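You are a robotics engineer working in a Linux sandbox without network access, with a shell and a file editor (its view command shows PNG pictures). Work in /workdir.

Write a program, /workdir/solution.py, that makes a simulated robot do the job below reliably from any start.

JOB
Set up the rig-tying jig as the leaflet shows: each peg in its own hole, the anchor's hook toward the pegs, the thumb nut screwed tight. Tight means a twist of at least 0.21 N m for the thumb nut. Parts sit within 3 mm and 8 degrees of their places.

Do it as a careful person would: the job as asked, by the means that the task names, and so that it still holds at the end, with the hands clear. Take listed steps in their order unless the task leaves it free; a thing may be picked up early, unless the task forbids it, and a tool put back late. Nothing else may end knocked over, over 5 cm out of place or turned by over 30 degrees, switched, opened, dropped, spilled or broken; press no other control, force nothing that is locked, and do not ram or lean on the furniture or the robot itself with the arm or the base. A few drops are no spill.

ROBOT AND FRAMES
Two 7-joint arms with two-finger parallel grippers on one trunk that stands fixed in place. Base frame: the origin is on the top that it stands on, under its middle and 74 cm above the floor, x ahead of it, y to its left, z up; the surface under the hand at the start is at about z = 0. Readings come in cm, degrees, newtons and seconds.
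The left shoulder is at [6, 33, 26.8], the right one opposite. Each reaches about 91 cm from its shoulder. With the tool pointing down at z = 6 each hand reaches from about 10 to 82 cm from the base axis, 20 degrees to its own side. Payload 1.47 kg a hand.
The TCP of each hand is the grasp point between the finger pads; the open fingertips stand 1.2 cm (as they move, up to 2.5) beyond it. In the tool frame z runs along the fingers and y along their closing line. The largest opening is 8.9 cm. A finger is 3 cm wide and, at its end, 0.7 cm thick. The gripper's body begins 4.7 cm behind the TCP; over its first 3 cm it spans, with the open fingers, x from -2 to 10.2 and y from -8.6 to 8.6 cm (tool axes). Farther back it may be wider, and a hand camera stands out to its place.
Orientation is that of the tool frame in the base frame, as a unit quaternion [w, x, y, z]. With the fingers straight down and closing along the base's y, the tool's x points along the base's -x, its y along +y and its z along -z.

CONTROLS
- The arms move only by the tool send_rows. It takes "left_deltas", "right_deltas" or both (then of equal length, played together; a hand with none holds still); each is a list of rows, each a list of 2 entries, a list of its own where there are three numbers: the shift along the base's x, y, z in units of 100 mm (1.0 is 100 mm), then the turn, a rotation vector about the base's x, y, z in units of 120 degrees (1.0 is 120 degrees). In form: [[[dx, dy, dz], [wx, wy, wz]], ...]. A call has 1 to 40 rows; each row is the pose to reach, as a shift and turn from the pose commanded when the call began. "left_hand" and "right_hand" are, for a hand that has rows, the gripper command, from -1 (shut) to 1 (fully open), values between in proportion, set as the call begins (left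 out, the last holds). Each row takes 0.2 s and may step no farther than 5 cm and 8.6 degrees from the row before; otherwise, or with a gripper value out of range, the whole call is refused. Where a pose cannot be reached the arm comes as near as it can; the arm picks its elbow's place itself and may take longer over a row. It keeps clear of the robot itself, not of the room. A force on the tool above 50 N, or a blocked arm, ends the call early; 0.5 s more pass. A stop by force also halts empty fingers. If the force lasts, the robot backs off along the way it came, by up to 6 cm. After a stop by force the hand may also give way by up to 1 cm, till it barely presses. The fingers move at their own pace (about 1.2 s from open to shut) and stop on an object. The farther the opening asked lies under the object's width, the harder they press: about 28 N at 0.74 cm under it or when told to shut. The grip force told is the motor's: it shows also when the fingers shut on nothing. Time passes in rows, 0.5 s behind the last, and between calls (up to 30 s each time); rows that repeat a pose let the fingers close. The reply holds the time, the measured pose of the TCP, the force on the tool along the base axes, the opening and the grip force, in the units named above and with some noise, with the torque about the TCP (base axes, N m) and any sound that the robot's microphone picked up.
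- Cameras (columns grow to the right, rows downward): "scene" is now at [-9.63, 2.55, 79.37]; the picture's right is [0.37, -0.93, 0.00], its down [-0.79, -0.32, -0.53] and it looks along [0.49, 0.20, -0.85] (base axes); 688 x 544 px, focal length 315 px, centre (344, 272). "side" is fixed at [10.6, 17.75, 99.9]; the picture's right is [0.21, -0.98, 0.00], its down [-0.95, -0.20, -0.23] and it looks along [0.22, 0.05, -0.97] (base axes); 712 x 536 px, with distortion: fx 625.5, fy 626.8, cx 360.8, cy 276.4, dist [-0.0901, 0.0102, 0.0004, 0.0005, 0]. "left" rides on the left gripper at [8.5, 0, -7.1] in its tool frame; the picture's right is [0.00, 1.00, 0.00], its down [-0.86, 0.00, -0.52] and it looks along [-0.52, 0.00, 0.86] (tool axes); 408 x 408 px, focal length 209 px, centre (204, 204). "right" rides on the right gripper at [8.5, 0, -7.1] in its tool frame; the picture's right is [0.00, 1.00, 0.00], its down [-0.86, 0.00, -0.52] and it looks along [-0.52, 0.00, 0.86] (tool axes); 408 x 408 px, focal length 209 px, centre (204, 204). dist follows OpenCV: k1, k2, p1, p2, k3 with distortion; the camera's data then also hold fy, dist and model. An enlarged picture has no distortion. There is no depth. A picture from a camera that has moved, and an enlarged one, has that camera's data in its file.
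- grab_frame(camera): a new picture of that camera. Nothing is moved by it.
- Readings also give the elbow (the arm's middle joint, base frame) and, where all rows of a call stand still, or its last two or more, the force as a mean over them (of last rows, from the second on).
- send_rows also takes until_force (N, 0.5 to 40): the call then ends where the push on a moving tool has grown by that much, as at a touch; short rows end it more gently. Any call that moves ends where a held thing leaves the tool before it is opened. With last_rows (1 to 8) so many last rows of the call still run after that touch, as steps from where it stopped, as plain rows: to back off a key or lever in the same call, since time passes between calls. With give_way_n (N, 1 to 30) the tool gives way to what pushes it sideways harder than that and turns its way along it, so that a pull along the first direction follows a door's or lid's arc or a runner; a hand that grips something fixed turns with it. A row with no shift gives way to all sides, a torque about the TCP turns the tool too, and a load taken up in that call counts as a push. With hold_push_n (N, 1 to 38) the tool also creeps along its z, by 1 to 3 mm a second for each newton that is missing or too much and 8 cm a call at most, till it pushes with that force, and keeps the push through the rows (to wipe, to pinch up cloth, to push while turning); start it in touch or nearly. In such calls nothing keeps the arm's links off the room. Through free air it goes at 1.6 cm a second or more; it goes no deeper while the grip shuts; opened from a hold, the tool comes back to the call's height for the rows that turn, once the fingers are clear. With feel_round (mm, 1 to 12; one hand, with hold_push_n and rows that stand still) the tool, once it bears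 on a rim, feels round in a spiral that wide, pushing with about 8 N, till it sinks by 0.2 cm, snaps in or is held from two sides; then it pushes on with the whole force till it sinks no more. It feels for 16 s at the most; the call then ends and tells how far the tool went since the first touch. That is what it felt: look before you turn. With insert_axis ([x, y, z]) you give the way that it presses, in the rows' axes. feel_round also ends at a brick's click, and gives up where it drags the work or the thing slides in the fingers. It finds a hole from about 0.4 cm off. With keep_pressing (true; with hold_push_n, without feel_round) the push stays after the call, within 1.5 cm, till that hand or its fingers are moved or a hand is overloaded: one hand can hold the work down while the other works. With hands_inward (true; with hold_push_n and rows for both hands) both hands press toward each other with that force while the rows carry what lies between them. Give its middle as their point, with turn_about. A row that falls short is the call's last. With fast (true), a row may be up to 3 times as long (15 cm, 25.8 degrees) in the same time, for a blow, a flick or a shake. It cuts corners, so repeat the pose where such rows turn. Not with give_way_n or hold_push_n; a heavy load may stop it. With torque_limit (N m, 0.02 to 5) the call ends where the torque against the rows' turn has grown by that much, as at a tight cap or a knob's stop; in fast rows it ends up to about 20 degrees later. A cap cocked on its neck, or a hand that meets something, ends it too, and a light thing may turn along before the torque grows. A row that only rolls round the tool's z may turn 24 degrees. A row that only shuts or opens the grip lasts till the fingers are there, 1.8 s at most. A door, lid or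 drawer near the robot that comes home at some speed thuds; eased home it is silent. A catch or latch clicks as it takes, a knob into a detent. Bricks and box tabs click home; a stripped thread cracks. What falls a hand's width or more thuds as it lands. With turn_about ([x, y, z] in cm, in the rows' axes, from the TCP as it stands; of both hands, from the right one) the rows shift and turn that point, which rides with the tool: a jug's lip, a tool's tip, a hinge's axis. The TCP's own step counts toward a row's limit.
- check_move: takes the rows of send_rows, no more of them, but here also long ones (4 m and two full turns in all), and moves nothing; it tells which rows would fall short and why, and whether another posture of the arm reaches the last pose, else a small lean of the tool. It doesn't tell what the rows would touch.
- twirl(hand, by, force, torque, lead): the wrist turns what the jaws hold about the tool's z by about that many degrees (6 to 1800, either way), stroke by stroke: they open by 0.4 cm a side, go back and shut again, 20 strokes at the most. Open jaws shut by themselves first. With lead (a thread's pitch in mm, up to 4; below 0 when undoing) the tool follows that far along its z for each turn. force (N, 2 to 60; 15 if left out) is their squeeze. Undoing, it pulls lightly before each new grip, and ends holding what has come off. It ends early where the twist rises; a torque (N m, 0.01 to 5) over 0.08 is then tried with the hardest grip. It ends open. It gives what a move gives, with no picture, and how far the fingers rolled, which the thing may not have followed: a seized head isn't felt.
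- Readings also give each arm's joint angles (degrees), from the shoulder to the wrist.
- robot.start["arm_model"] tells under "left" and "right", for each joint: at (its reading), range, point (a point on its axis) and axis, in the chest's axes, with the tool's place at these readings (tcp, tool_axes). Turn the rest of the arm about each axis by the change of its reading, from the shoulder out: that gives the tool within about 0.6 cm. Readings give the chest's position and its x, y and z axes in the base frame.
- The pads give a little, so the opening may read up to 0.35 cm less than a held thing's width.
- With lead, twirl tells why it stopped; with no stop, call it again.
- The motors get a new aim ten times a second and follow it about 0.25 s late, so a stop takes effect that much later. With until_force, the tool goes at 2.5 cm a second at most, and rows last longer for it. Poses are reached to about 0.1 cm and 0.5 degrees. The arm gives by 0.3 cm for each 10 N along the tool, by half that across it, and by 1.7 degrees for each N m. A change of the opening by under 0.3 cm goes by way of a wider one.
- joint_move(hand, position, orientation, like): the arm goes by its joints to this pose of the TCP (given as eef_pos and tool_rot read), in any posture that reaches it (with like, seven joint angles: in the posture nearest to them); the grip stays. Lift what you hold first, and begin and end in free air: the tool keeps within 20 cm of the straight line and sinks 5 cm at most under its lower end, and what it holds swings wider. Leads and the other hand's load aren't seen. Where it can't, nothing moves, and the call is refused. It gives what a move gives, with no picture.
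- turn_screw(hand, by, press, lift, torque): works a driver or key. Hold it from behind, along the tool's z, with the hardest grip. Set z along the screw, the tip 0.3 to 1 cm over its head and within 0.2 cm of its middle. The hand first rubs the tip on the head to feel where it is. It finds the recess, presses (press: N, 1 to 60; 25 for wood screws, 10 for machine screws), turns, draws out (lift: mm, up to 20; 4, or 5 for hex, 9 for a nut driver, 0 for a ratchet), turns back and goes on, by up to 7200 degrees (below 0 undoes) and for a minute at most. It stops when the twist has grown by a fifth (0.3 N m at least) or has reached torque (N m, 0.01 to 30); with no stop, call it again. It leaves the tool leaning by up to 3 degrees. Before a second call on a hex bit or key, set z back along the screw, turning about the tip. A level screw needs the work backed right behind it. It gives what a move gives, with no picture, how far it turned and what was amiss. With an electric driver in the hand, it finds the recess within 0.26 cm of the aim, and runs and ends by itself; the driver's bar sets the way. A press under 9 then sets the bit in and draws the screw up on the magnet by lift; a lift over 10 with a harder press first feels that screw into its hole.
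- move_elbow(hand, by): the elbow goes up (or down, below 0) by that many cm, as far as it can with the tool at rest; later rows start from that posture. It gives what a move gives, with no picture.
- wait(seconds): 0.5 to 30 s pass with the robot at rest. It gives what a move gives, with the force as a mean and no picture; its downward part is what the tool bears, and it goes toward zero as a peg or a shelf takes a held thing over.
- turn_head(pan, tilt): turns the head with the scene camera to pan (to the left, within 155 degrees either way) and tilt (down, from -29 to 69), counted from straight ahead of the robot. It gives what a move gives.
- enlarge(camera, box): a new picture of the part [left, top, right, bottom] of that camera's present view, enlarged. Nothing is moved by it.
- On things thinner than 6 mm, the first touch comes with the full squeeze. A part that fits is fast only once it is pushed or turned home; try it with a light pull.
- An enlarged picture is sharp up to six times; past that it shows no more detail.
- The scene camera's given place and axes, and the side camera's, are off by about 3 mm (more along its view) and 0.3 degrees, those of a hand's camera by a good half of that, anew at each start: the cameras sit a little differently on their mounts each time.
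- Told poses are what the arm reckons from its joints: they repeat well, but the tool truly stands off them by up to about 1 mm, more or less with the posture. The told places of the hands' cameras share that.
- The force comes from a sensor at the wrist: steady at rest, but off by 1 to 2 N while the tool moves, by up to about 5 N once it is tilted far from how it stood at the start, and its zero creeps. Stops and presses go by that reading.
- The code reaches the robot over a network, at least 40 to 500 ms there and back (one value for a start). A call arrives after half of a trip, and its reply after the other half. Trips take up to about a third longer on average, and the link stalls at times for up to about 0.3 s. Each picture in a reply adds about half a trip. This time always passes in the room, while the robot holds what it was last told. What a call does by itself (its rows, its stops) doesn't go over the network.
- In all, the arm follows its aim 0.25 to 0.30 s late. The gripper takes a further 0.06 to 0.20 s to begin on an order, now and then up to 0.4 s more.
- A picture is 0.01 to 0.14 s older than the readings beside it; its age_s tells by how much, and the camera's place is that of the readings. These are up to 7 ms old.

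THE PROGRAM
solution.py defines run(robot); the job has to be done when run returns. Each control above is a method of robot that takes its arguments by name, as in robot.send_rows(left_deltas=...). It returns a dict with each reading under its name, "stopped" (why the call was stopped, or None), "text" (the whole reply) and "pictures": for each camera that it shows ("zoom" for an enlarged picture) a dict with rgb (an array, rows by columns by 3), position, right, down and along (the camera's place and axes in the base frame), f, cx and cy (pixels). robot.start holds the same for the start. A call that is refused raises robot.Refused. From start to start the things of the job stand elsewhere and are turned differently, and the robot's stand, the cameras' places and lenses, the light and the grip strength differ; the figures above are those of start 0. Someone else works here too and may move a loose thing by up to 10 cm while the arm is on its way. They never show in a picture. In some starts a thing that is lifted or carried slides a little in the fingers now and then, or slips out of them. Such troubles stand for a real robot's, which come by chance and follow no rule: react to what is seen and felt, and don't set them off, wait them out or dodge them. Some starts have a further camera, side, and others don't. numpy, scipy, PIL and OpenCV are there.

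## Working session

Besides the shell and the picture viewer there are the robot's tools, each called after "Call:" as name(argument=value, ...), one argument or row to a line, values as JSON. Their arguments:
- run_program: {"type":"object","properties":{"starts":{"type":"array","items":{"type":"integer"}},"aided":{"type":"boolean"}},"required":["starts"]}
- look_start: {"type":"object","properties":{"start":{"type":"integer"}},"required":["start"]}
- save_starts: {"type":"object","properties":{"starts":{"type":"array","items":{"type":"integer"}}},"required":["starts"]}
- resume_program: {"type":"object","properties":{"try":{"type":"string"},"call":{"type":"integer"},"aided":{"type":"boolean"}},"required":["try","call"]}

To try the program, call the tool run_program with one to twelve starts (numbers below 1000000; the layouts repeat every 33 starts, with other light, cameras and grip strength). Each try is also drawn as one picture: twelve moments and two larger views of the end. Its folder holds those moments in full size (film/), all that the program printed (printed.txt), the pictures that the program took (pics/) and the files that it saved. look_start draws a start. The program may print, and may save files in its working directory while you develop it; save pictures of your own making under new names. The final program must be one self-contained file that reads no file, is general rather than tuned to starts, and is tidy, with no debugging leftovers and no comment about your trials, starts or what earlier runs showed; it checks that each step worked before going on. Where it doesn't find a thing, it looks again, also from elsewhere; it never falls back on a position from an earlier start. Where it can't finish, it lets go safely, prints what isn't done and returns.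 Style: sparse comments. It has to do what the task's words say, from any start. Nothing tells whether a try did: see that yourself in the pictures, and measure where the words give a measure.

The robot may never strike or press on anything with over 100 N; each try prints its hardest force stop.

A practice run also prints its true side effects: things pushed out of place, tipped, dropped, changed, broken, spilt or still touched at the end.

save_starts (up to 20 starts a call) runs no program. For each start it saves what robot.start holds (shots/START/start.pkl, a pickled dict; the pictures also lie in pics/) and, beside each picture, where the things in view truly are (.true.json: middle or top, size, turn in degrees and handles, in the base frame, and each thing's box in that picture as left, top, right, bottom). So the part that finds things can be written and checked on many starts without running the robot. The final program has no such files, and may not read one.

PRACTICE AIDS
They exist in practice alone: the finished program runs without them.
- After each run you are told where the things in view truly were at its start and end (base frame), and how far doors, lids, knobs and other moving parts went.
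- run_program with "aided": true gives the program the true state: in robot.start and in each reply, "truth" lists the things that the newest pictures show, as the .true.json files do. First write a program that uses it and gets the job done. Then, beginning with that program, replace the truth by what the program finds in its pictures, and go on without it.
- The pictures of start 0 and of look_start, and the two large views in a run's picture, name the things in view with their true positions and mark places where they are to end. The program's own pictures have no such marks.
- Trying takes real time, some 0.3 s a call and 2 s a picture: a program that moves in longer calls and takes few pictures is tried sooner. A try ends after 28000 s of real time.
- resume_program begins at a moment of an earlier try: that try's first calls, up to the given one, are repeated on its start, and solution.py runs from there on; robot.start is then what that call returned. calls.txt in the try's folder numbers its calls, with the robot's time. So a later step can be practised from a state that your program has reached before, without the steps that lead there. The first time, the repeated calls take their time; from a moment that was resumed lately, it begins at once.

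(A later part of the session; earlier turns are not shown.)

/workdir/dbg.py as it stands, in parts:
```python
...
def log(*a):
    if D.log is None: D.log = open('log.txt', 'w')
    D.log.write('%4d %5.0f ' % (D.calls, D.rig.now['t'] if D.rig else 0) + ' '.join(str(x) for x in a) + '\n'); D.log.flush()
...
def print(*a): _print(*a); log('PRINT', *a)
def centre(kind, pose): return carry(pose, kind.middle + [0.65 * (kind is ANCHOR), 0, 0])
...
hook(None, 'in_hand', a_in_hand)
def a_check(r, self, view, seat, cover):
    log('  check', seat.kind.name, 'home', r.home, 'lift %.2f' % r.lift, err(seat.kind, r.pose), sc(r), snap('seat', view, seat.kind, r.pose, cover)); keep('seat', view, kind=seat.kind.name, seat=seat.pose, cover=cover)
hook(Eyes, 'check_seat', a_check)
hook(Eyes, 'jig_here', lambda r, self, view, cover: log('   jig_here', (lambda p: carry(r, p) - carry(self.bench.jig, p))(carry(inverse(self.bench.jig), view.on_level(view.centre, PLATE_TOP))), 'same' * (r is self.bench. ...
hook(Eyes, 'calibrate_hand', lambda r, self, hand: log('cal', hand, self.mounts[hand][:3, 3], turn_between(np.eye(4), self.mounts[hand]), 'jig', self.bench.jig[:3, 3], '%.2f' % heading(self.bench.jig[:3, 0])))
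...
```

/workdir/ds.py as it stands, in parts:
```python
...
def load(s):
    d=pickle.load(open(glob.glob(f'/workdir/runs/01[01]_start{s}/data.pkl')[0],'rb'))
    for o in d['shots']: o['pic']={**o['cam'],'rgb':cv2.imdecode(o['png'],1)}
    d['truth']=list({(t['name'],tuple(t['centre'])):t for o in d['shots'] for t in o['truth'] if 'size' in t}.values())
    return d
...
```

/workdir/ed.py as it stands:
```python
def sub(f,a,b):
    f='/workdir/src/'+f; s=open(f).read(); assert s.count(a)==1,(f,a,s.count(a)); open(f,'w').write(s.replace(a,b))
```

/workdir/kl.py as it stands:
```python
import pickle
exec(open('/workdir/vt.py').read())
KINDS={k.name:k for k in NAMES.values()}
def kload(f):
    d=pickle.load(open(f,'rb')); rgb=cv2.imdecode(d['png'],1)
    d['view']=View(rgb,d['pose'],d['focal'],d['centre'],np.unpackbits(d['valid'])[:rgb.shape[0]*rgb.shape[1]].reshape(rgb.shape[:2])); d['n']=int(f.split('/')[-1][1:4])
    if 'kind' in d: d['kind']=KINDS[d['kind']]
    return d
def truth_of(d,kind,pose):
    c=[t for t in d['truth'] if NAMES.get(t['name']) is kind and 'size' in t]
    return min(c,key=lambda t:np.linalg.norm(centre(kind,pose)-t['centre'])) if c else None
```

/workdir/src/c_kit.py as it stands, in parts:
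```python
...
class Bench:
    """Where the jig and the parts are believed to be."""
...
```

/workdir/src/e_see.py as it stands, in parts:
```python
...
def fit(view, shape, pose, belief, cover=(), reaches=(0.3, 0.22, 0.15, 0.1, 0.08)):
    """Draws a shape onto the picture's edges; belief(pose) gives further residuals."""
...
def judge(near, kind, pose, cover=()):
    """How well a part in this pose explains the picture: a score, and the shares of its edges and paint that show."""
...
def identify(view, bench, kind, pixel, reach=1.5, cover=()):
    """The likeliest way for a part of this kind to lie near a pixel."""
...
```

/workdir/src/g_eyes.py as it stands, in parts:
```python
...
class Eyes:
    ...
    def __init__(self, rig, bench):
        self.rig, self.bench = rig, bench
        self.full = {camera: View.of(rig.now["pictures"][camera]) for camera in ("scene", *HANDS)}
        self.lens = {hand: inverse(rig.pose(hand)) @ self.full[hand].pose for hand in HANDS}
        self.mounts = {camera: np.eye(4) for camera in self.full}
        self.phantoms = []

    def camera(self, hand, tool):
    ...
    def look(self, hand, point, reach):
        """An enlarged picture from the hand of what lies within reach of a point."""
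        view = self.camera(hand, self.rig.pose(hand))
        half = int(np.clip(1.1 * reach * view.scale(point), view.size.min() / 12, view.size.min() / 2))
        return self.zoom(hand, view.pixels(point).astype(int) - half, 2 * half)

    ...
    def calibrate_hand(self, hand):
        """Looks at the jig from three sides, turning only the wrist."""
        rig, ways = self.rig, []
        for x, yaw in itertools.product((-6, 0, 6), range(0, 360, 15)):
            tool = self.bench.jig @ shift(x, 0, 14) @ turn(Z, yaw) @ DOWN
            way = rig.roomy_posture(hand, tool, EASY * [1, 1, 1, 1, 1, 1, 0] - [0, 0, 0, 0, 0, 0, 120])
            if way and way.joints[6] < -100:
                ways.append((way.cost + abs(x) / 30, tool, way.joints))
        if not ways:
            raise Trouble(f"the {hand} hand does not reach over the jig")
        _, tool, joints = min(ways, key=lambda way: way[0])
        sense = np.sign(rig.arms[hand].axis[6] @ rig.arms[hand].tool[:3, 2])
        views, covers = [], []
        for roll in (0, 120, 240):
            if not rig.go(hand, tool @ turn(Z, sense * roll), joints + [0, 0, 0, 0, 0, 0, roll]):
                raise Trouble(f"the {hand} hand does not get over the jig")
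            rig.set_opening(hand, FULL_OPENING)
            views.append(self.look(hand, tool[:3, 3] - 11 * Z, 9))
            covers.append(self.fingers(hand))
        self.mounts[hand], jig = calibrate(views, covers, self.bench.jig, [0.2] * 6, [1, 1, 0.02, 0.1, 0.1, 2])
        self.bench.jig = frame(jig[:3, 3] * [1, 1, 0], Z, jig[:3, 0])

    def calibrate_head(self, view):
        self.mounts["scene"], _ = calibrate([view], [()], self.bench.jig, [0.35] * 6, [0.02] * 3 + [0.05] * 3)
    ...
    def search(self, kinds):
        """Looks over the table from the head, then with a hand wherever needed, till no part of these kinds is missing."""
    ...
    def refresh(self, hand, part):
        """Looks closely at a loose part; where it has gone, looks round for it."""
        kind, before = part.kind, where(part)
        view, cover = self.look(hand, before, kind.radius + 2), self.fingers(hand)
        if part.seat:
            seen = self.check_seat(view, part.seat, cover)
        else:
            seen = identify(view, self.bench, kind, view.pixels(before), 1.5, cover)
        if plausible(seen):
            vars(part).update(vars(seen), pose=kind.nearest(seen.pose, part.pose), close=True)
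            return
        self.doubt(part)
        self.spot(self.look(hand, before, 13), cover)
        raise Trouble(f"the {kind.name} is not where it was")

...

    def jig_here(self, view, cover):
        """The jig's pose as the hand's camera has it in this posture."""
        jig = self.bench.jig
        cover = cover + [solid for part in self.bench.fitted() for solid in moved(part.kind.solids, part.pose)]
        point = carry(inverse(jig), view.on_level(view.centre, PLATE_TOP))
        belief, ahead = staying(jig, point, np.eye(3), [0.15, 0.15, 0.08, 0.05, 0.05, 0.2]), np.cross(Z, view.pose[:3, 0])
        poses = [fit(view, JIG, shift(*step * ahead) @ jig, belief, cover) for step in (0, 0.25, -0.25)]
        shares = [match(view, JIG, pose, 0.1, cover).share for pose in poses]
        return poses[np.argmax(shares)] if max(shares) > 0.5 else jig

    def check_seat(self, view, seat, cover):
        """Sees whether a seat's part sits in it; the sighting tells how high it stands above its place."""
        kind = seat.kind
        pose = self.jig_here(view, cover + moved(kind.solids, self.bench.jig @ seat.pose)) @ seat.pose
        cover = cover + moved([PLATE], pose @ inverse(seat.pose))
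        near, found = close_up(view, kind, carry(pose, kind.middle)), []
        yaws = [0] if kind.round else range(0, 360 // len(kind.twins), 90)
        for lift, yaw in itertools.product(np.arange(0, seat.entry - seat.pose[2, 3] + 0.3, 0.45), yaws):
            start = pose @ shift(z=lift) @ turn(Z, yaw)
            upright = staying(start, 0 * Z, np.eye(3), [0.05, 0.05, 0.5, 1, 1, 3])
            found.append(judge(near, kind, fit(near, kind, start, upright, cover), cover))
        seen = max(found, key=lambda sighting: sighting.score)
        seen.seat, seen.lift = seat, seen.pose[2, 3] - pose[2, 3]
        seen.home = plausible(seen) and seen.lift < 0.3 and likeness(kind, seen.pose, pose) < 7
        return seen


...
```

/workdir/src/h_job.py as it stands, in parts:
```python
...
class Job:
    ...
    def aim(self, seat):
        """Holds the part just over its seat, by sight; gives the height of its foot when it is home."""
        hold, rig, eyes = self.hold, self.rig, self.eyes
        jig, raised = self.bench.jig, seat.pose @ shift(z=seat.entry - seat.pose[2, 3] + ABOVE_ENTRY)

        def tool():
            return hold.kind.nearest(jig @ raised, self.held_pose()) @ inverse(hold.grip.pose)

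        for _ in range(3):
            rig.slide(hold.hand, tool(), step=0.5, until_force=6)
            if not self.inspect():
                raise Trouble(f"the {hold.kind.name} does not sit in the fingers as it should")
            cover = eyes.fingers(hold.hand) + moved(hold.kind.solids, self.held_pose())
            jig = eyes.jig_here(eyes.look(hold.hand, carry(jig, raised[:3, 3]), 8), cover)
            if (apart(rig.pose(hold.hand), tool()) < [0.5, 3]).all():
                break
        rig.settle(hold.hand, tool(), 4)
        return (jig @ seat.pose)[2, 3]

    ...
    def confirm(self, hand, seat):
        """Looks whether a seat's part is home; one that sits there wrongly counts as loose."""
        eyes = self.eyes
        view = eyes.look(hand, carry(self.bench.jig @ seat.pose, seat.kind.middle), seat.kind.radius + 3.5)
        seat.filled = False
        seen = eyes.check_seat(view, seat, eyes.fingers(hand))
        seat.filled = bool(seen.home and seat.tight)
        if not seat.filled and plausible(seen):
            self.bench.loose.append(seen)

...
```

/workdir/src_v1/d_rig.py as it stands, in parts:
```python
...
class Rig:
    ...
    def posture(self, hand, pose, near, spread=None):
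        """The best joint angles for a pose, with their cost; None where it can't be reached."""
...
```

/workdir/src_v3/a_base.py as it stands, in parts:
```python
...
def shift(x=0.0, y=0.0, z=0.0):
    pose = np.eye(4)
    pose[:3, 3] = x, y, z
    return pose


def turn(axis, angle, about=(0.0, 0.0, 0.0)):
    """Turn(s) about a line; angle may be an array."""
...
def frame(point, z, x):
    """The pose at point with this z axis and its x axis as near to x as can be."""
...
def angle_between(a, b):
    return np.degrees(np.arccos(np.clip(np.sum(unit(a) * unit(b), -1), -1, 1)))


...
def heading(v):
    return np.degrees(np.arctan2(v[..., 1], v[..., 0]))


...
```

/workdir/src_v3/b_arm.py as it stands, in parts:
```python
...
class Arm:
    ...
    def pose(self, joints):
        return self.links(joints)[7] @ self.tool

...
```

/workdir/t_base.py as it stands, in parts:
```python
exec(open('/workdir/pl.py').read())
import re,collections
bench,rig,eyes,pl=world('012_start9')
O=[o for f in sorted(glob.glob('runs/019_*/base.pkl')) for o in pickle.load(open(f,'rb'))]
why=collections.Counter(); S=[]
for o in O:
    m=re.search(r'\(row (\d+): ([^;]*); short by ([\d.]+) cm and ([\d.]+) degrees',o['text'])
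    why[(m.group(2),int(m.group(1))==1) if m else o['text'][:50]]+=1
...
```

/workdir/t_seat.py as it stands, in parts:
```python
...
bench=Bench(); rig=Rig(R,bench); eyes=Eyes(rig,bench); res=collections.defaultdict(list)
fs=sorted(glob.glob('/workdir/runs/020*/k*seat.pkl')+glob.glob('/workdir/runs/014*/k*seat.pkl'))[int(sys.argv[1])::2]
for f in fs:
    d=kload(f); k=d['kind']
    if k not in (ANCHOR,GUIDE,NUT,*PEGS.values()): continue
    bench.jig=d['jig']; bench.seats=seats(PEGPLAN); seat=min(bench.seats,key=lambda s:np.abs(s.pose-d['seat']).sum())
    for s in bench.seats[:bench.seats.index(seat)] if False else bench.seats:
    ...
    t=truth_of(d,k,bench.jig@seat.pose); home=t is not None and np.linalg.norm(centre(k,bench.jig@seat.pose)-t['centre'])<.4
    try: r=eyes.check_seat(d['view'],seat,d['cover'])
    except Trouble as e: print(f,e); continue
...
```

View /workdir/v/a.png

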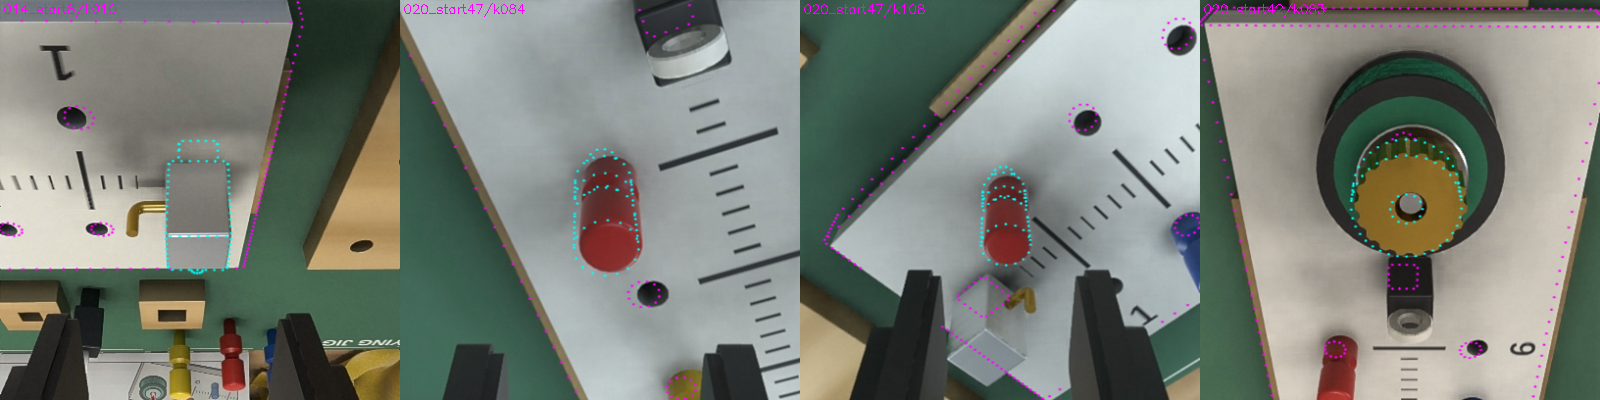

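```bash
cd /workdir && cat > t_plate.py <<'E'
exec(open('/workdir/kl.py').read())
for run in sys.argv[1:]:
    last=None
    for f in sorted(glob.glob(f'/workdir/runs/{run}/k*.pkl')):
        d=pickle.load(open(f,'rb'))
        t=[(t['name'],t.get('centre'),t.get('yaw'),t.get('size')) for t in d['truth'] if 'jig' in t['name'] or 'plate' in t['name']]
        if t and t!=last: print(f[14:],t,d['jig'][:3,3],heading(d['jig'][:3,0])); last=t
E
python t_plate.py 020_start42 020_start47 2>&1 | cut -c1-260 | head -30; for r in 020_start42 020_start47 020_start15 020_start4; do echo $r; grep "cal " runs/$r/log.txt | cut -c1-120;  grep jig_here runs/$r/log.txt | sed 's/.*jig_here //' | tr -d '\n' | sed 's/ \+/ /g'; echo; done
```

```text
Traceback (most recent call last):
  File "/workdir/t_plate.py", line 2, in <module>
    for run in sys.argv[1:]:
               ^^^
NameError: name 'sys' is not defined. Did you forget to import 'sys'?
020_start42
  23    41 cal left [ 0.03 -0.02  0.24] [ 0.03 -0.08 -0.05] jig [30.1   2.93  0.  ] -89.74
  38    69 cal right [-0.09 -0.04  0.53] [-0.02 -0.1  -0.05] jig [30.24  3.03  0.  ] -90.17
[-0.18 -0.06 -0.03] [-0.17 -0.08 -0.05] [-0.13 -0.08 -0. ] [-0.15 -0.12 0.01] [-0.12 -0.08 0.01] [-0.13 -0.08 -0.01] [-0.14 -0.06 -0.01] [-0.15 -0.1 -0.01] [-0.09 -0.1 0.01] [-0.11 -0.11 0.01] [-0.15 -0.1 -0.02] [-0.16 -0.12 -0.01] [ 0.06 -0.01 0. ] [ 0.03 -0.01 0.01] [-0.12 -0.04 0. ] [-0.14 -0. 0.01] [-0.08 -0.16 0. ] [-0.06 -0.11 0.01] [-0.09 -0.17 -0.06] [-0.11 -0.09 -0.02] [-0.16 -0.06 -0.01] [-0.21 -0.01 0. ] [-0.17 -0.1 0.01] [-0.15 -0.2 0.11] [-0.11 -0.11 0.04] [-0.18 -0.11 -0. ] [-0.2 -0.11 -0.02] [-0.17 -0.07 -0.06] [0. 0. 0.] same[0. 0. 0.] same[-0.04 0.02 0.06] [-0.05 0.02 0.01] [-0.02 0.06 0.04] [-0.03 0.01 0.02] [-0.07 0.02 0.01] [-0.04 0.03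 0.03] [-0.06 0.04 0.03] [-0.04 0.05 0.01] [-0.06 0.03 0.05] 
020_start47
  21    44 cal left [-0.06 -0.12 -0.05] [ 0.04 -0.03 -0.  ] jig [30.1  22.94  0.  ] -90.03
  37    75 cal right [-0.07  0.11  0.24] [-0.04 -0.03 -0.01] jig [30.31 22.92  0.  ] -90.16
[-0.23 0.03 -0.01] [-0.24 0.04 -0.02] [-0.16 0.05 -0.01] [-0.1 -0.06 0.12] [-0.16 0.05 -0.01] [-0.17 0.02 -0.04] [-0.17 0.01 -0.01] [-0.17 0.02 -0.02] [0.03 0. 0.05] [-0.02 -0.01 0.04] [-0.19 0.05 -0.04] [-0.21 0.05 -0.04] [-0.18 0.05 -0.03] [-0.19 0.06 -0.02] [-0.16 0.03 -0.04] [-0.17 0.06 -0.03] [-0.16 0.03 -0. ] [-0.17 0.04 -0.03] [-0.16 0.03 -0.03] [-0.15 0.06 -0.05] [-0.16 0.04 -0.02] [-0.2 0.03 -0.03] [-0.3 0.02 -0.02] [-0.15 -0.04 0.09] [ 0.05 -0. 0.03] [-0.25 -0.02 0.02] [-0.12 0.01 0.12] [-0.24 0. 0. ] [0. 0. 0.] same[-0.18 0.01 0.04] [-0.02 -0. 0.01] [0. 0. 0.] same[-0.01 -0.01 0.01] [ 0.01 -0.02 -0. ] [-0.11 0.01 -0.01] [-0.29 0.03 0. ] [-0.17 -0.08 0.13] [ 0.03 -0.02 0.02] [-0.25 0.02 0.03] [-0.07 0. 0.14] [-0.25 0.02 0.01] [0. 0. 0.] same[-0.2 0.06 0. ] [0.03 0. 0.01] [0. 0. 0.] same[0. 0. 0.] same[0. 0. 0.] same[-0.24 0.03 -0.03] [0. 0. 0.] same[-0.06 0.02 0.01] [-0.14 -0.01 0.05] [-0.01 -0.02 0. ] [-0.28 0.02 0.04] [-0.15 -0.05 0.12] [0.03 0.02 0.02] [-0.25 -0.02 0.04] [0. 0. 0.] same[-0.25 0.01 0.01] [0. 0. 0.] same[-0.2 0.02 0.04] 
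020_start15
  22    46 cal left [-0.05  0.04 -0.11] [ 0.08 -0.04 -0.01] jig [30.25  8.05 -0.  ] -90.05
  37    81 cal right [-0.09 -0.08  0.42] [ 0.05 -0.05 -0.01] jig [30.24  8.08  0.  ] -89.98
[-0.1 0.02 0.01] [-0.08 -0.04 0.01] [ 0.01 -0.02 -0.01] [ 0.02 -0.01 0.02] [-0.01 -0.02 0.03] [-0.01 -0.04 0.02] [-0.01 -0. 0.03] [0.02 0.01 0.02] [-0.03 -0.02 0.03] [-0.06 -0. 0. ] [-0.02 0.04 0.03] [0. 0.01 0.05] [-0.01 -0.01 0.02] [-0. -0.01 0.02] [ 0.07 -0.03 0.01] [ 0. 0.04 -0.01] [-0.02 -0. 0.03] [-0.03 -0.03 0.01] [-0.02 0.01 0.03] [-0.01 0. -0. ] [ 0.04 0. -0.01] [-0.01 0. -0. ] [-0.01 -0.01 -0.03] [-0.01 0.01 0.01] [-0. -0.01 -0.03] [-0.01 -0. -0.01] [ 0.01 0.01 -0.02] [-0. 0.02 -0. ] [-0.02 0.03 0.01] [0.01 0.01 0. ] 
020_start4
  21    46 cal left [-0.07 -0.02 -0.21] [ 0.05 -0.05 -0.02] jig [30.17 13.05 -0.  ] -89.97
  36    80 cal right [ 0.11 -0.06  0.28] [0.01 0.07 0.03] jig [30.01 13.05  0.  ] -89.90
[0.21 0.01 0.02] [ 0.22 -0.03 0.01] [0.16 0.02 0. ] [0.12 0.04 0.04] [ 0.04 0.03 -0. ] [0.06 0.02 0.01] [0.07 0.03 0. ] [ 0.04 0.01 -0.01] [ 0.05 0.04 -0.05] [ 0.07 0.01 -0.06] [ 0.15 0.02 -0.03] [ 0.16 -0. -0.01] [0.18 0.01 0.02] [0.16 0.01 0. ] [ 0.16 0.02 -0.01] [ 0.17 -0.01 -0.01] [ 0.13 0.01 -0.03] [ 0.14 -0.01 -0.03] [ 0.14 -0. 0. ] [ 0.14 0. -0.03] [ 0.09 -0. -0.04] [0.05 0.01 0.03] [ 0.12 0.03 -0.04] [ 0.07 0.03 -0.01] [ 0.1 -0.02 -0.03] [ 0.15 0.05 -0.02] [ 0.02 0.02 -0.09] [ 0.11 0.03 -0.01] [-0.01 0.03 -0.1 ] [ 0.07 0.01 -0.01] 
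```

```bash
cd /workdir && python - <<'E'
from ed import sub
sub('g_eyes.py',"""        self.phantoms = []
""","""        self.jigs, self.phantoms = {}, []
""")
sub('g_eyes.py',"""        self.bench.jig = frame(jig[:3, 3] * [1, 1, 0], Z, jig[:3, 0])

    def calibrate_head""","""        self.jigs[hand] = frame(jig[:3, 3] * [1, 1, 0], Z, jig[:3, 0])
        mean = np.mean(list(self.jigs.values()), 0)
        self.bench.jig = frame(mean[:3, 3], Z, mean[:3, 0])

    def jig_for(self, hand):
        \"\"\"The jig's pose as this arm reckons it.\"\"\"
        return self.jigs.get(hand, self.bench.jig)

    def calibrate_head""")
sub('g_eyes.py',"""    def jig_here(self, view, cover):
        \"\"\"The jig's pose as the hand's camera has it in this posture.\"\"\"
        jig = self.bench.jig
""","""    def jig_here(self, hand, view, cover):
        \"\"\"The jig's pose as the hand's camera has it in this posture.\"\"\"
        jig = self.jig_for(hand)
""")
sub('g_eyes.py',"(0, 0.25, -0.25)]","(0, 0.2, -0.2)]")
sub('g_eyes.py',"self.check_seat(view, part.seat, cover)","self.check_seat(hand, view, part.seat, cover)")
sub('g_eyes.py',"def check_seat(self, view, seat, cover):","def check_seat(self, hand, view, seat, cover):")
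sub('g_eyes.py',"self.jig_here(view, cover + moved","self.jig_here(hand, view, cover + moved")
sub('g_eyes.py',"""[0.05, 0.05, 0.5, 1, 1, 3])
            found.append(judge(near, kind, fit(near, kind, start, upright, cover), cover))
""","""[0.08, 0.08, 0.3, 1, 1, 3])
            found.append(judge(near, kind, fit(near, kind, start, upright, cover), cover))
            found[-1].score -= 0.1 * abs(found[-1].score) * bool(lift or yaw)
""")
sub('h_job.py',"jig, raised = self.bench.jig, seat.pose","jig, raised = eyes.jig_for(hold.hand), seat.pose")
sub('h_job.py',"eyes.jig_here(eyes.look(","eyes.jig_here(hold.hand, eyes.look(")
sub('h_job.py',"eyes.check_seat(view, seat,","eyes.check_seat(hand, view, seat,")
E
sed -i 's/def a_check(r, self, view, seat, cover)/def a_check(r, self, hand, view, seat, cover)/; s/keep(.seat., view, kind=seat.kind.name, seat=seat.pose, cover=cover)/keep("seat", view, kind=seat.kind.name, seat=seat.pose, cover=cover, own=self.jig_for(hand))/; s/lambda r, self, view, cover: log(.   jig_here., (lambda p: carry(r, p) - carry(self.bench.jig, p))/lambda r, self, hand, view, cover: log("   jig_here", (lambda p: carry(r, p) - carry(self.jig_for(hand), p))/; s/(r is self.bench.jig)/(r is self.jig_for(hand))/; s/.jig., self.bench.jig\[:3, 3\], .%.2f. % heading(self.bench.jig\[:3, 0\])/"jig", self.jigs[hand][:3, 3], "%.2f" % heading(self.jigs[hand][:3, 0])/' dbg.py; grep -n "jig_here\|a_check\|'cal'" dbg.py | cut -c1-220
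python - <<'E'
s=open('/workdir/t_seat.py').read()
s=s.replace("bench.jig=d['jig']; bench.seats","bench.jig=jig_of(f,d); bench.seats").replace("eyes.check_seat(d['view']","eyes.check_seat('left',d['view']")
s=s.replace("for f in fs:","""import re
def jig_of(f,d):
    if 'own' in d: return d['own']
    L=[re.search(r'jig \\[(.*)\\] (\\S+)',l) for l in open(os.path.dirname(f)+'/log.txt') if ' cal ' in l]
    p=np.mean([[float(v) for v in m.group(1).split()]+[float(m.group(2))] for m in L],0); return shift(*p[:3])@turn(Z,p[3])
for f in fs:""")
open('/workdir/t_seat.py','w').write(s)
E
python build.py; time (python t_seat.py 0 > /tmp/s0 & python t_seat.py 1 > /tmp/s1; wait); cat /tmp/s0 /tmp/s1 | cut -c1-150
```

```text
62:def a_check(r, self, hand, view, seat, cover):
64:hook(Eyes, 'check_seat', a_check)
65:hook(Eyes, 'jig_here', lambda r, self, hand, view, cover: log("   jig_here", (lambda p: carry(r, p) - carry(self.jig_for(hand), p))(carry(inverse(self.bench.jig), view.on_level(view.centre, PLATE_TOP))), 'same' * (r i
66:hook(Eyes, 'calibrate_hand', lambda r, self, hand: log('cal', hand, self.mounts[hand][:3, 3], turn_between(np.eye(4), self.mounts[hand]), "jig", self.jigs[hand][:3, 3], "%.2f" % heading(self.jigs[hand][:3, 0])))
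014_start10/k055_seat.pkl anchor true False said False lift -0.03 e 0.75 p 0.36 sc 7.9
014_start10/k064_seat.pkl anchor true False said False lift -0.19 e 0.78 p 0.39 sc 6.9
014_start10/k072_seat.pkl anchor true False said False lift -0.12 e 0.72 p 0.34 sc 6.1
guide 21 min [-0.13  0.75  0.37  6.9 ] mean [-0.07  0.84  0.48  9.3 ] max [-0.01  0.95  0.65 12.99]
peg 97 min [-0.24  0.63  0.45  5.43] mean [-0.16  0.75  0.79  7.27] max [-0.1   0.9   0.94  8.73]
anchor 18 min [-0.19  0.62  0.2   3.31] mean [-0.1   0.73  0.4   6.91] max [-0.02  0.85  0.57 10.31]
nut 22 min [-0.    0.67  0.71  9.34] mean [ 0.04  0.75  0.79 10.57] max [ 0.11  0.79  0.84 11.51]
014_start10/k052_seat.pkl anchor true False said False lift -0.10 e 0.78 p 0.35 sc 4.9
014_start10/k058_seat.pkl anchor true False said False lift -0.07 e 0.77 p 0.35 sc 6.9
014_start10/k067_seat.pkl anchor true False said False lift -0.01 e 0.75 p 0.32 sc 6.8
020_start4/k068_seat.pkl anchor true True said True lift -0.09 e 0.54 p 0.43 sc 4.4
020_start42/k083_seat.pkl thumb nut true True said True lift 0.02 e 0.56 p 0.81 sc 7.7
anchor 23 min [-0.35  0.54  0.22  3.59] mean [-0.12  0.74  0.44  7.47] max [-0.02  0.83  0.59 10.  ]
peg 99 min [-0.25  0.64  0.47  6.01] mean [-0.17  0.75  0.8   7.4 ] max [-0.08  0.92  0.88  9.67]
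nut 14 min [-0.    0.56  0.75  7.73] mean [ 0.05  0.75  0.79 10.48] max [ 0.09  0.83  0.82 11.77]
guide 19 min [-0.11  0.72  0.39  7.14] mean [-0.07  0.83  0.49  9.27] max [ 0.01  0.93  0.61 12.48]
real	0m45.376s
user	1m29.271s
sys	0m0.761s
```

```bash
cd /workdir && grep -H "refresh" runs/020*/log.txt runs/019*/log.txt runs/014*/log.txt | python -c "
import sys,re
n=0
for l in sys.stdin:
    m=re.search(r'tilt (\d+) yaw.*\(tilt (\d+)',l); n+=1
    if m:
        a,b=int(m.group(1)),int(m.group(2))
        if abs(a-b)>2 and abs(180-a-b)>2 or b not in (0,90,180,1,89,91,179): print(re.sub(' +',' ',l.strip())[5:175])
print(n)"
```

```text
020_start10/log.txt: 220 388 refresh blue peg at [45.53 2.99 2.1 ] tilt 95 yaw 119 ERR [-0.07 -0.01 0.2 ] (tilt 90 yaw 30.0) sc 11.5 e 0.74 p 0.90 #40
020_start15/log.txt: 281 617 refresh spool at [ 28.24 -26.58 2.19] tilt 26 yaw 10 ERR [0.24 0.02 0.09] (tilt 25 yaw -15.0) sc 44.3 e 0.92 p 0.92 #55
020_start15/log.txt: 285 630 refresh spool at [ 28.11 -26.55 2.17] tilt 26 yaw -17 ERR [0.11 0.05 0.07] (tilt 25 yaw -15.0) sc 47.0 e 0.95 p 0.93 #56
020_start15/log.txt: 289 643 refresh spool at [ 28.03 -26.61 1.95] tilt 20 yaw -5 ERR [ 0.03 -0.01 -0.15] (tilt 25 yaw -15.0) sc 34.5 e 0.72 p 0.90 #57
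020_start15/log.txt: 293 655 refresh spool at [ 28.04 -26.61 1.99] tilt 21 yaw -3 ERR [ 0.04 -0.01 -0.11] (tilt 25 yaw -15.0) sc 39.3 e 0.84 p 0.92 #58
020_start17/log.txt: 436 827 refresh thumb nut at [17.79 -8.41 0.96] tilt 22 yaw 2 ERR [-0.01 -0.01 -0.04] (tilt 21 yaw 163.0) sc 5.4 e 0.67 p 0.37 #93
020_start17/log.txt: 440 836 refresh thumb nut at [17.73 -8.39 0.95] tilt 20 yaw 15 ERR [-0.07 0.01 -0.05] (tilt 21 yaw 163.0) sc 10.2 e 0.74 p 0.84 #94
020_start35/log.txt: 64 128 refresh anchor at [43.35 34.31 4.72] tilt 156 yaw -135 ERR [0.05 0.11 1.32] (tilt 0 yaw -136.0) sc 6.9 e 0.54 p 0.57 #4
020_start35/log.txt: 68 138 refresh anchor at [43.54 33.9 3.47] tilt 11 yaw -138 ERR [ 0.24 -0.3 0.07] (tilt 0 yaw -136.0) sc 5.8 e 0.72 p 0.90 #5
020_start35/log.txt: 73 145 refresh anchor at [43.53 34.26 3.37] tilt 8 yaw -137 ERR [ 0.23 0.06 -0.03] (tilt 0 yaw -136.0) sc 7.4 e 0.56 p 0.77 #6
020_start35/log.txt: 267 477 refresh red peg at [19.01 48.09 2.23] tilt 0 yaw 0 ERR [ 1.51 -1.21 1.53] (tilt 90 yaw 179.0) sc 3.6 e 0.56 p 0.40 #52
020_start35/log.txt: 271 486 refresh red peg at [17.98 49.32 0.82] tilt 93 yaw -155 ERR [0.48 0.02 0.12] (tilt 90 yaw 179.0) sc 4.2 e 0.46 p 0.55 #53
020_start35/log.txt: 387 704 refresh spool at [18.08 24.35 1.97] tilt 20 yaw 0 ERR [-0.02 -0.05 -0.03] (tilt 20 yaw 83.0) sc 44.9 e 0.96 p 0.63 #76
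020_start42/log.txt: 103 203 refresh anchor at [45.82 2.95 2.95] tilt 84 yaw -64 ERR [-0.08 -0.05 0.05] (tilt 90 yaw -82.0) sc 14.4 e 0.82 p 0.70 #11
020_start42/log.txt: 106 207 refresh anchor at [45.84 2.95 2.93] tilt 84 yaw -85 ERR [-0.06 -0.05 0.03] (tilt 90 yaw -82.0) sc 13.6 e 0.87 p 0.67 #12
020_start42/log.txt: 486 998 refresh thumb nut at [ 28.09 -10.84 4.68] tilt 90 yaw 159 ERR [-2.11 0.76 -2.02] (tilt 0 yaw 15.0) sc 1.6 e 0.36 p 0.56 #97
020_start47/log.txt: 95 184 refresh guide at [27.64 56.91 3.78] tilt 9 yaw 32 ERR [ 0.04 0.01 -0.02] (tilt 0 yaw -145.0) sc 9.2 e 0.54 p 0.75 #10
020_start47/log.txt: 275 539 refresh spool at [16.98 -0.92 1.72] tilt 14 yaw 12 ERR [-0.12 -0.02 -0.08] (tilt 15 yaw 26.0) sc 49.9 e 0.89 p 0.94 #53
020_start7/log.txt: 164 415 refresh anchor at [25.1 10.27 3.5 ] tilt 168 yaw 100 ERR [ 9.3 -35.63 1.3 ] (tilt 0 yaw 170.0) sc 0.4 e 0.40 p 0.10 #21
014_start10/log.txt: 81 158 refresh anchor at [46.74 3.65 2.27] tilt 85 yaw 88 ERR [-0.66 0.65 -0.03] (tilt 57 yaw 0.0) sc 9.5 e 0.62 p 0.53 #8
014_start10/log.txt: 85 167 refresh anchor at [46.7 3.03 3.28] tilt 66 yaw 180 ERR [-0.7 0.03 0.98] (tilt 57 yaw 0.0) sc 13.0 e 0.76 p 0.56 #9
014_start10/log.txt: 89 173 refresh anchor at [46.71 3.07 3.12] tilt 73 yaw -168 ERR [-0.69 0.07 0.82] (tilt 57 yaw 0.0) sc 8.7 e 0.61 p 0.59 #10
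014_start10/log.txt: 92 177 refresh anchor at [46.6 3.07 3.4 ] tilt 61 yaw 179 ERR [-0.8 0.07 1.1 ] (tilt 57 yaw 0.0) sc 10.6 e 0.67 p 0.65 #11
014_start10/log.txt: 95 181 refresh anchor at [46.81 2.33 2.4 ] tilt 80 yaw -92 ERR [-0.59 -0.67 0.1 ] (tilt 57 yaw 0.0) sc 10.8 e 0.66 p 0.53 #12
014_start10/log.txt: 98 188 refresh anchor at [46.76 3.63 2.28] tilt 84 yaw 88 ERR [-0.64 0.63 -0.02] (tilt 57 yaw 0.0) sc 9.8 e 0.63 p 0.54 #13
014_start10/log.txt: 102 195 refresh anchor at [46.66 3.05 3.37] tilt 62 yaw 178 ERR [-0.74 0.05 1.07] (tilt 57 yaw 0.0) sc 10.2 e 0.65 p 0.64 #14
014_start10/log.txt: 106 200 refresh anchor at [46.77 2.33 2.41] tilt 81 yaw -92 ERR [-0.63 -0.67 0.11] (tilt 57 yaw 0.0) sc 10.9 e 0.66 p 0.53 #15
014_start10/log.txt: 109 208 refresh anchor at [46.77 3.62 2.28] tilt 84 yaw 88 ERR [-0.63 0.62 -0.02] (tilt 57 yaw 0.0) sc 9.5 e 0.61 p 0.54 #16
014_start10/log.txt: 113 215 refresh anchor at [46.91 3.67 2.86] tilt 59 yaw 89 ERR [-0.49 0.67 0.56] (tilt 57 yaw 0.0) sc 9.9 e 0.63 p 0.55 #17
014_start10/log.txt: 117 220 refresh anchor at [46.7 3.03 2.98] tilt 78 yaw 179 ERR [-0.7 0.03 0.68] (tilt 57 yaw 0.0) sc 10.2 e 0.63 p 0.61 #18
014_start10/log.txt: 121 229 refresh anchor at [46.99 3.73 2.74] tilt 66 yaw 91 ERR [-0.41 0.73 0.44] (tilt 57 yaw 0.0) sc 9.7 e 0.64 p 0.53 #19
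014_start10/log.txt: 124 233 refresh anchor at [46.77 3.64 2.29] tilt 83 yaw 89 ERR [-0.63 0.64 -0.01] (tilt 57 yaw 0.0) sc 8.0 e 0.59 p 0.53 #20
014_start10/log.txt: 128 240 refresh anchor at [46.69 3.05 3.36] tilt 63 yaw 177 ERR [-0.71 0.05 1.06] (tilt 57 yaw 0.0) sc 10.4 e 0.66 p 0.65 #21
014_start10/log.txt: 132 245 refresh anchor at [46.69 3.06 2.98] tilt 81 yaw -164 ERR [-0.71 0.06 0.68] (tilt 57 yaw 0.0) sc 10.3 e 0.64 p 0.59 #22
014_start10/log.txt: 135 251 refresh anchor at [46.75 2.47 2.28] tilt 84 yaw -89 ERR [-0.65 -0.53 -0.02] (tilt 57 yaw 0.0) sc 9.0 e 0.60 p 0.53 #23
014_start10/log.txt: 138 260 refresh anchor at [46.76 3.06 3.18] tilt 70 yaw -173 ERR [-0.64 0.06 0.88] (tilt 57 yaw 0.0) sc 11.5 e 0.73 p 0.55 #24
014_start10/log.txt: 142 266 refresh anchor at [46.72 2.47 2.28] tilt 84 yaw -89 ERR [-0.68 -0.53 -0.02] (tilt 57 yaw 0.0) sc 9.0 e 0.60 p 0.53 #25
014_start10/log.txt: 145 275 refresh anchor at [46.98 2.45 2.54] tilt 71 yaw -89 ERR [-0.42 -0.55 0.24] (tilt 57 yaw 0.0) sc 12.0 e 0.75 p 0.48 #26
014_start10/log.txt: 149 281 refresh anchor at [46.95 2.39 2.74] tilt 64 yaw -90 ERR [-0.45 -0.61 0.44] (tilt 57 yaw 0.0) sc 10.5 e 0.67 p 0.53 #27
014_start10/log.txt: 153 287 refresh anchor at [46.79 2.49 2.31] tilt 82 yaw -88 ERR [-0.61 -0.51 0.01] (tilt 57 yaw 0.0) sc 9.8 e 0.63 p 0.53 #28
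014_start10/log.txt: 157 294 refresh anchor at [46.93 2.43 2.8 ] tilt 62 yaw -89 ERR [-0.47 -0.57 0.5 ] (tilt 57 yaw 0.0) sc 10.3 e 0.66 p 0.53 #29
014_start10/log.txt: 161 300 refresh anchor at [46.69 3.05 3.36] tilt 63 yaw -179 ERR [-0.71 0.05 1.06] (tilt 57 yaw 0.0) sc 11.5 e 0.71 p 0.64 #30
014_start10/log.txt: 165 305 refresh anchor at [46.79 2.44 2.31] tilt 81 yaw -89 ERR [-0.61 -0.56 0.01] (tilt 57 yaw 0.0) sc 10.0 e 0.64 p 0.53 #31
014_start10/log.txt: 168 311 refresh anchor at [46.63 3.08 3.38] tilt 62 yaw -178 ERR [-0.77 0.08 1.08] (tilt 57 yaw 0.0) sc 10.4 e 0.66 p 0.65 #32
014_start10/log.txt: 172 316 refresh anchor at [46.7 3.05 2.99] tilt 80 yaw 165 ERR [-0.7 0.05 0.69] (tilt 57 yaw 0.0) sc 10.5 e 0.65 p 0.59 #33
014_start10/log.txt: 175 324 refresh anchor at [46.64 3.06 3.37] tilt 62 yaw 179 ERR [-0.76 0.06 1.07] (tilt 57 yaw 0.0) sc 9.4 e 0.65 p 0.65 #34
014_start10/log.txt: 178 327 refresh anchor at [46.67 3.08 2.99] tilt 81 yaw -162 ERR [-0.73 0.08 0.69] (tilt 57 yaw 0.0) sc 10.7 e 0.65 p 0.60 #35
014_start10/log.txt: 181 335 refresh anchor at [46.72 2.46 2.28] tilt 84 yaw -89 ERR [-0.68 -0.54 -0.02] (tilt 57 yaw 0.0) sc 8.9 e 0.59 p 0.53 #36
014_start10/log.txt: 184 344 refresh anchor at [46.97 2.43 2.55] tilt 70 yaw -89 ERR [-0.43 -0.57 0.25] (tilt 57 yaw 0.0) sc 11.5 e 0.72 p 0.48 #37
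014_start10/log.txt: 188 350 refresh anchor at [46.64 3.01 3.38] tilt 62 yaw -180 ERR [-0.76 0.01 1.08] (tilt 57 yaw 0.0) sc 10.6 e 0.66 p 0.64 #38
014_start10/log.txt: 192 355 refresh anchor at [46.71 3.03 2.99] tilt 80 yaw 163 ERR [-0.69 0.03 0.69] (tilt 57 yaw 0.0) sc 10.7 e 0.65 p 0.60 #39
014_start10/log.txt: 195 362 refresh anchor at [46.66 3.03 3.36] tilt 62 yaw -180 ERR [-0.74 0.03 1.06] (tilt 57 yaw 0.0) sc 9.6 e 0.66 p 0.65 #40
014_start10/log.txt: 198 366 refresh anchor at [46.81 3.64 2.3 ] tilt 82 yaw 88 ERR [-0.59 0.64 0. ] (tilt 57 yaw 0.0) sc 8.6 e 0.61 p 0.53 #41
014_start10/log.txt: 201 372 refresh anchor at [46.6 3.05 3.4 ] tilt 61 yaw 178 ERR [-0.8 0.05 1.1 ] (tilt 57 yaw 0.0) sc 9.9 e 0.63 p 0.65 #42
014_start10/log.txt: 205 378 refresh anchor at [46.71 3.02 3.01] tilt 80 yaw 162 ERR [-0.69 0.02 0.71] (tilt 57 yaw 0.0) sc 10.1 e 0.64 p 0.59 #43
014_start10/log.txt: 208 384 refresh anchor at [46.66 2.99 2.98] tilt 84 yaw 139 ERR [-0.74 -0.01 0.68] (tilt 57 yaw 0.0) sc 9.6 e 0.61 p 0.60 #44
014_start10/log.txt: 211 393 refresh anchor at [46.71 3.04 3.29] tilt 66 yaw 180 ERR [-0.69 0.04 0.99] (tilt 57 yaw 0.0) sc 12.4 e 0.74 p 0.56 #45
014_start10/log.txt: 214 397 refresh anchor at [46.72 3.04 3.2 ] tilt 70 yaw 171 ERR [-0.68 0.04 0.9 ] (tilt 57 yaw 0.0) sc 9.3 e 0.62 p 0.64 #46
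014_start10/log.txt: 266 514 refresh anchor at [41.4 -3.62 2.22] tilt 90 yaw -158 ERR [ 11.2 -23.02 -1.88] (tilt 0 yaw 90.0) sc 0.1 e 0.27 p 0.50 #62
014_start10/log.txt: 297 593 refresh anchor at [ 25. -12.97 2.34] tilt 81 yaw -176 ERR [ -5.2 -32.37 -1.76] (tilt 0 yaw 90.0) sc 0.2 e 0.33 p 0.57 #70
014_start13/log.txt: 140 256 refresh blue peg at [17.19 29.83 0.83] tilt 93 yaw -59 ERR [0.49 0.23 0.13] (tilt 90 yaw -52.0) sc 11.9 e 0.74 p 0.78 #23
014_start13/log.txt: 215 449 refresh blue peg at [15.96 28.99 0.86] tilt 94 yaw -63 ERR [ 0.16 -0.11 0.16] (tilt 90 yaw -52.0) sc 10.5 e 0.68 p 0.81 #27
014_start13/log.txt: 507 1119 refresh blue peg at [17.1 30.07 0.83] tilt 93 yaw -59 ERR [0.5 0.17 0.13] (tilt 90 yaw -52.0) sc 11.8 e 0.75 p 0.78 #58
014_start14/log.txt: 309 611 refresh spool at [17.11 -0.88 1.76] tilt 15 yaw 0 ERR [ 0.01 0.02 -0.04] (tilt 15 yaw 26.0) sc 50.1 e 0.92 p 0.91 #56
014_start15/log.txt: 132 303 refresh blue peg at [23.56 27.88 2.09] tilt 78 yaw 96 ERR [-0.04 0.08 0.19] (tilt 90 yaw 130.0) sc 9.8 e 0.65 p 0.82 #22
014_start15/log.txt: 202 470 refresh blue peg at [23.81 27.54 2.04] tilt 94 yaw 137 ERR [0.11 0.14 0.14] (tilt 90 yaw 120.0) sc 11.8 e 0.71 p 0.87 #37
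014_start15/log.txt: 258 675 refresh blue peg at [23.62 27.53 2.02] tilt 93 yaw 128 ERR [0.12 0.13 0.12] (tilt 90 yaw 121.0) sc 11.1 e 0.69 p 0.86 #44
014_start15/log.txt: 290 792 refresh blue peg at [23.51 27.51 2.03] tilt 94 yaw -74 ERR [0.11 0.11 0.13] (tilt 90 yaw 122.0) sc 10.9 e 0.67 p 0.88 #48
014_start17/log.txt: 135 279 refresh blue peg at [24.19 22.96 2.09] tilt 95 yaw 123 ERR [ 0.09 -0.04 0.19] (tilt 90 yaw -66.0) sc 12.0 e 0.72 p 0.88 #21
014_start17/log.txt: 151 338 refresh blue peg at [24.17 22.93 2.07] tilt 94 yaw 122 ERR [ 0.07 -0.07 0.17] (tilt 90 yaw -67.0) sc 12.5 e 0.75 p 0.89 #23
014_start17/log.txt: 159 368 refresh blue peg at [24.19 22.93 2.06] tilt 94 yaw 122 ERR [ 0.09 -0.07 0.16] (tilt 90 yaw -67.0) sc 12.7 e 0.75 p 0.89 #24
014_start17/log.txt: 167 397 refresh blue peg at [24.19 22.93 2.06] tilt 94 yaw 122 ERR [ 0.09 -0.07 0.16] (tilt 90 yaw -67.0) sc 12.8 e 0.76 p 0.88 #25
014_start17/log.txt: 199 510 refresh blue peg at [24.11 22.92 2.08] tilt 95 yaw 122 ERR [ 0.11 -0.08 0.18] (tilt 90 yaw -67.0) sc 12.1 e 0.73 p 0.89 #29
014_start2/log.txt: 223 406 refresh yellow peg at [16.94 38.66 0.77] tilt 86 yaw 67 ERR [0.04 0.06 0.07] (tilt 90 yaw -104.0) sc 11.5 e 0.72 p 0.87 #36
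014_start2/log.txt: 439 773 refresh spool at [17.86 24.58 1.78] tilt 15 yaw 2 ERR [-0.24 0.18 -0.22] (tilt 20 yaw 83.0) sc 24.2 e 0.63 p 0.61 #76
014_start7/log.txt: 289 501 refresh guide at [27.01 30.7 4.2 ] tilt 63 yaw 175 ERR [-25.69 27.3 1.5 ] (tilt 64 yaw 173.0) sc -0.5 e 0.35 p 0.30 #28
014_start7/log.txt: 647 1362 refresh guide at [25.04 31.52 3.74] tilt 0 yaw -87 ERR [-27.66 28.12 1.04] (tilt 64 yaw 173.0) sc 3.3 e 0.37 p 0.59 #98
014_start7/log.txt: 651 1374 refresh guide at [6.37 1.6 2.59] tilt 14 yaw -152 ERR [-46.33 -1.8 -0.11] (tilt 64 yaw 173.0) sc 0.0 e 0.27 p 0.46 #100
014_start7/log.txt: 692 1453 refresh guide at [25.79 30.95 1.98] tilt 90 yaw -173 ERR [-26.91 27.55 -0.72] (tilt 64 yaw 173.0) sc -0.5 e 0.30 p 0.38 #106
014_start7/log.txt: 915 1978 refresh guide at [52.29 3.22 1.33] tilt 70 yaw 160 ERR [-0.41 -0.18 -1.37] (tilt 64 yaw 173.0) sc 4.7 e 0.65 p 0.31 #151
014_start8/log.txt: 54 101 refresh anchor at [37.17 40.52 1.19] tilt 96 yaw 40 ERR [ 0.17 -0.18 0.19] (tilt 90 yaw 40.0) sc 11.6 e 0.59 p 0.82 #2
014_start8/log.txt: 63 126 refresh anchor at [37.01 40.69 1.15] tilt 95 yaw 38 ERR [ 0.01 -0.01 0.15] (tilt 90 yaw 40.0) sc 11.0 e 0.64 p 0.66 #5
404grep: runs/019*/log.txt: No such file or directory
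```

```bash
cd /workdir && cat > t_id1.py <<'E'
import sys
exec(open('/workdir/kl.py').read())
_j=judge
def judge(near,kind,pose,cover=()):
    r=_j(near,kind,pose,cover); t=truth_of(d,kind,pose)
    if r.score>0.55*12: print('    tilt %.0f yaw %.0f sc %.1f e %.2f p %.2f'%(angle_between(pose[:3,2],Z),heading(pose[:3,2]),r.score,r.edges,r.paint),centre(kind,pose)-t['centre'])
    return r
for f in sys.argv[1:]:
    d=kload('/workdir/runs/'+f+'_ref.pkl'); b=Bench(); b.jig=d['jig']; k=d['kind']
    r=identify(d['view'],b,k,d['pixel'],1.5,d['cover']); t=truth_of(d,k,r.pose)
    print(f,k.name,'tilt %.0f yaw %.0f'%(angle_between(r.pose[:3,2],Z),heading(r.pose[:3,2])),'sc %.1f e %.2f p %.2f'%(r.score,r.edges,r.paint),'ERR',centre(k,r.pose)-t['centre'],t['tilt'],t['yaw'],d['view'].eye)
E
python t_id1.py 020_start10/k040 014_start17/k021 014_start15/k037 014_start13/k023 014_start2/k036 020_start42/k011
```

```text
    tilt 90 yaw 120 sc 10.1 e 0.63 p 0.91 [-0.09  0.03  0.  ]
    tilt 95 yaw 120 sc 13.2 e 0.72 p 0.90 [-0.07 -0.01  0.2 ]
    tilt 81 yaw 120 sc 11.0 e 0.64 p 0.90 [-0.09  0.04  0.14]
020_start10/k040 blue peg tilt 95 yaw 120 sc 11.3 e 0.72 p 0.90 ERR [-0.07 -0.01  0.2 ] 90 30.0 [44.92  4.17 25.18]
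    tilt 90 yaw -156 sc 11.6 e 0.67 p 0.90 [ 0.01 -0.03  0.  ]
    tilt 95 yaw -157 sc 12.6 e 0.72 p 0.89 [ 0.09 -0.04  0.19]
014_start17/k021 blue peg tilt 95 yaw -157 sc 11.9 e 0.72 p 0.89 ERR [ 0.09 -0.04  0.19] 90 -66.0 [30.25 21.98 18.89]
    tilt 90 yaw -150 sc 11.2 e 0.65 p 0.90 [0.07 0.11 0.  ]
    tilt 94 yaw -150 sc 12.3 e 0.70 p 0.87 [0.11 0.14 0.14]
014_start15/k037 blue peg tilt 94 yaw -150 sc 11.6 e 0.70 p 0.87 ERR [0.11 0.14 0.14] 90 120.0 [28.91 30.58 18.41]
    tilt 90 yaw -141 sc 12.0 e 0.73 p 0.75 [ 0.42  0.17 -0.  ]
    tilt 93 yaw -142 sc 12.6 e 0.75 p 0.78 [0.49 0.23 0.13]
014_start13/k023 blue peg tilt 90 yaw -141 sc 12.0 e 0.73 p 0.75 ERR [ 0.42  0.17 -0.  ] 90 -52.0 [24.62 35.65 15.64]
    tilt 90 yaw 166 sc 10.2 e 0.67 p 0.79 [0.07 0.05 0.  ]
    tilt 90 yaw 166 sc 7.4 e 0.54 p 0.78 [-0.02  0.07  1.2 ]
    tilt 81 yaw 166 sc 10.8 e 0.65 p 0.85 [-0.    0.07  0.15]
    tilt 76 yaw 165 sc 8.0 e 0.56 p 0.76 [-0.1   0.13  1.42]
    tilt 96 yaw 166 sc 11.1 e 0.62 p 0.88 [0.13 0.04 0.24]
    tilt 94 yaw 167 sc 8.1 e 0.52 p 0.83 [0.06 0.05 1.37]
014_start2/k036 yellow peg tilt 96 yaw 166 sc 10.4 e 0.62 p 0.88 ERR [0.13 0.04 0.24] 90 -104.0 [15.62 39.17 24.67]
    tilt 90 yaw 101 sc 12.4 e 0.77 p 0.67 [-0.05 -0.06 -0.07]
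    tilt 90 yaw -79 sc 7.5 e 0.52 p 0.65 [-0.31  1.32 -0.07]
    tilt 90 yaw 101 sc 6.7 e 0.55 p 0.50 [ 0.54  0.06 -0.72]
    tilt 90 yaw 100 sc 7.5 e 0.60 p 0.48 [-0.71 -0.18 -0.72]
    tilt 84 yaw 100 sc 15.2 e 0.82 p 0.69 [-0.07 -0.05  0.03]
    tilt 95 yaw 101 sc 13.1 e 0.70 p 0.49 [ 0.54  0.13 -0.54]
020_start42/k011 anchor tilt 84 yaw 100 sc 12.9 e 0.82 p 0.69 ERR [-0.07 -0.05  0.03] 90 -82.0 [45.53  3.88 24.69]
```

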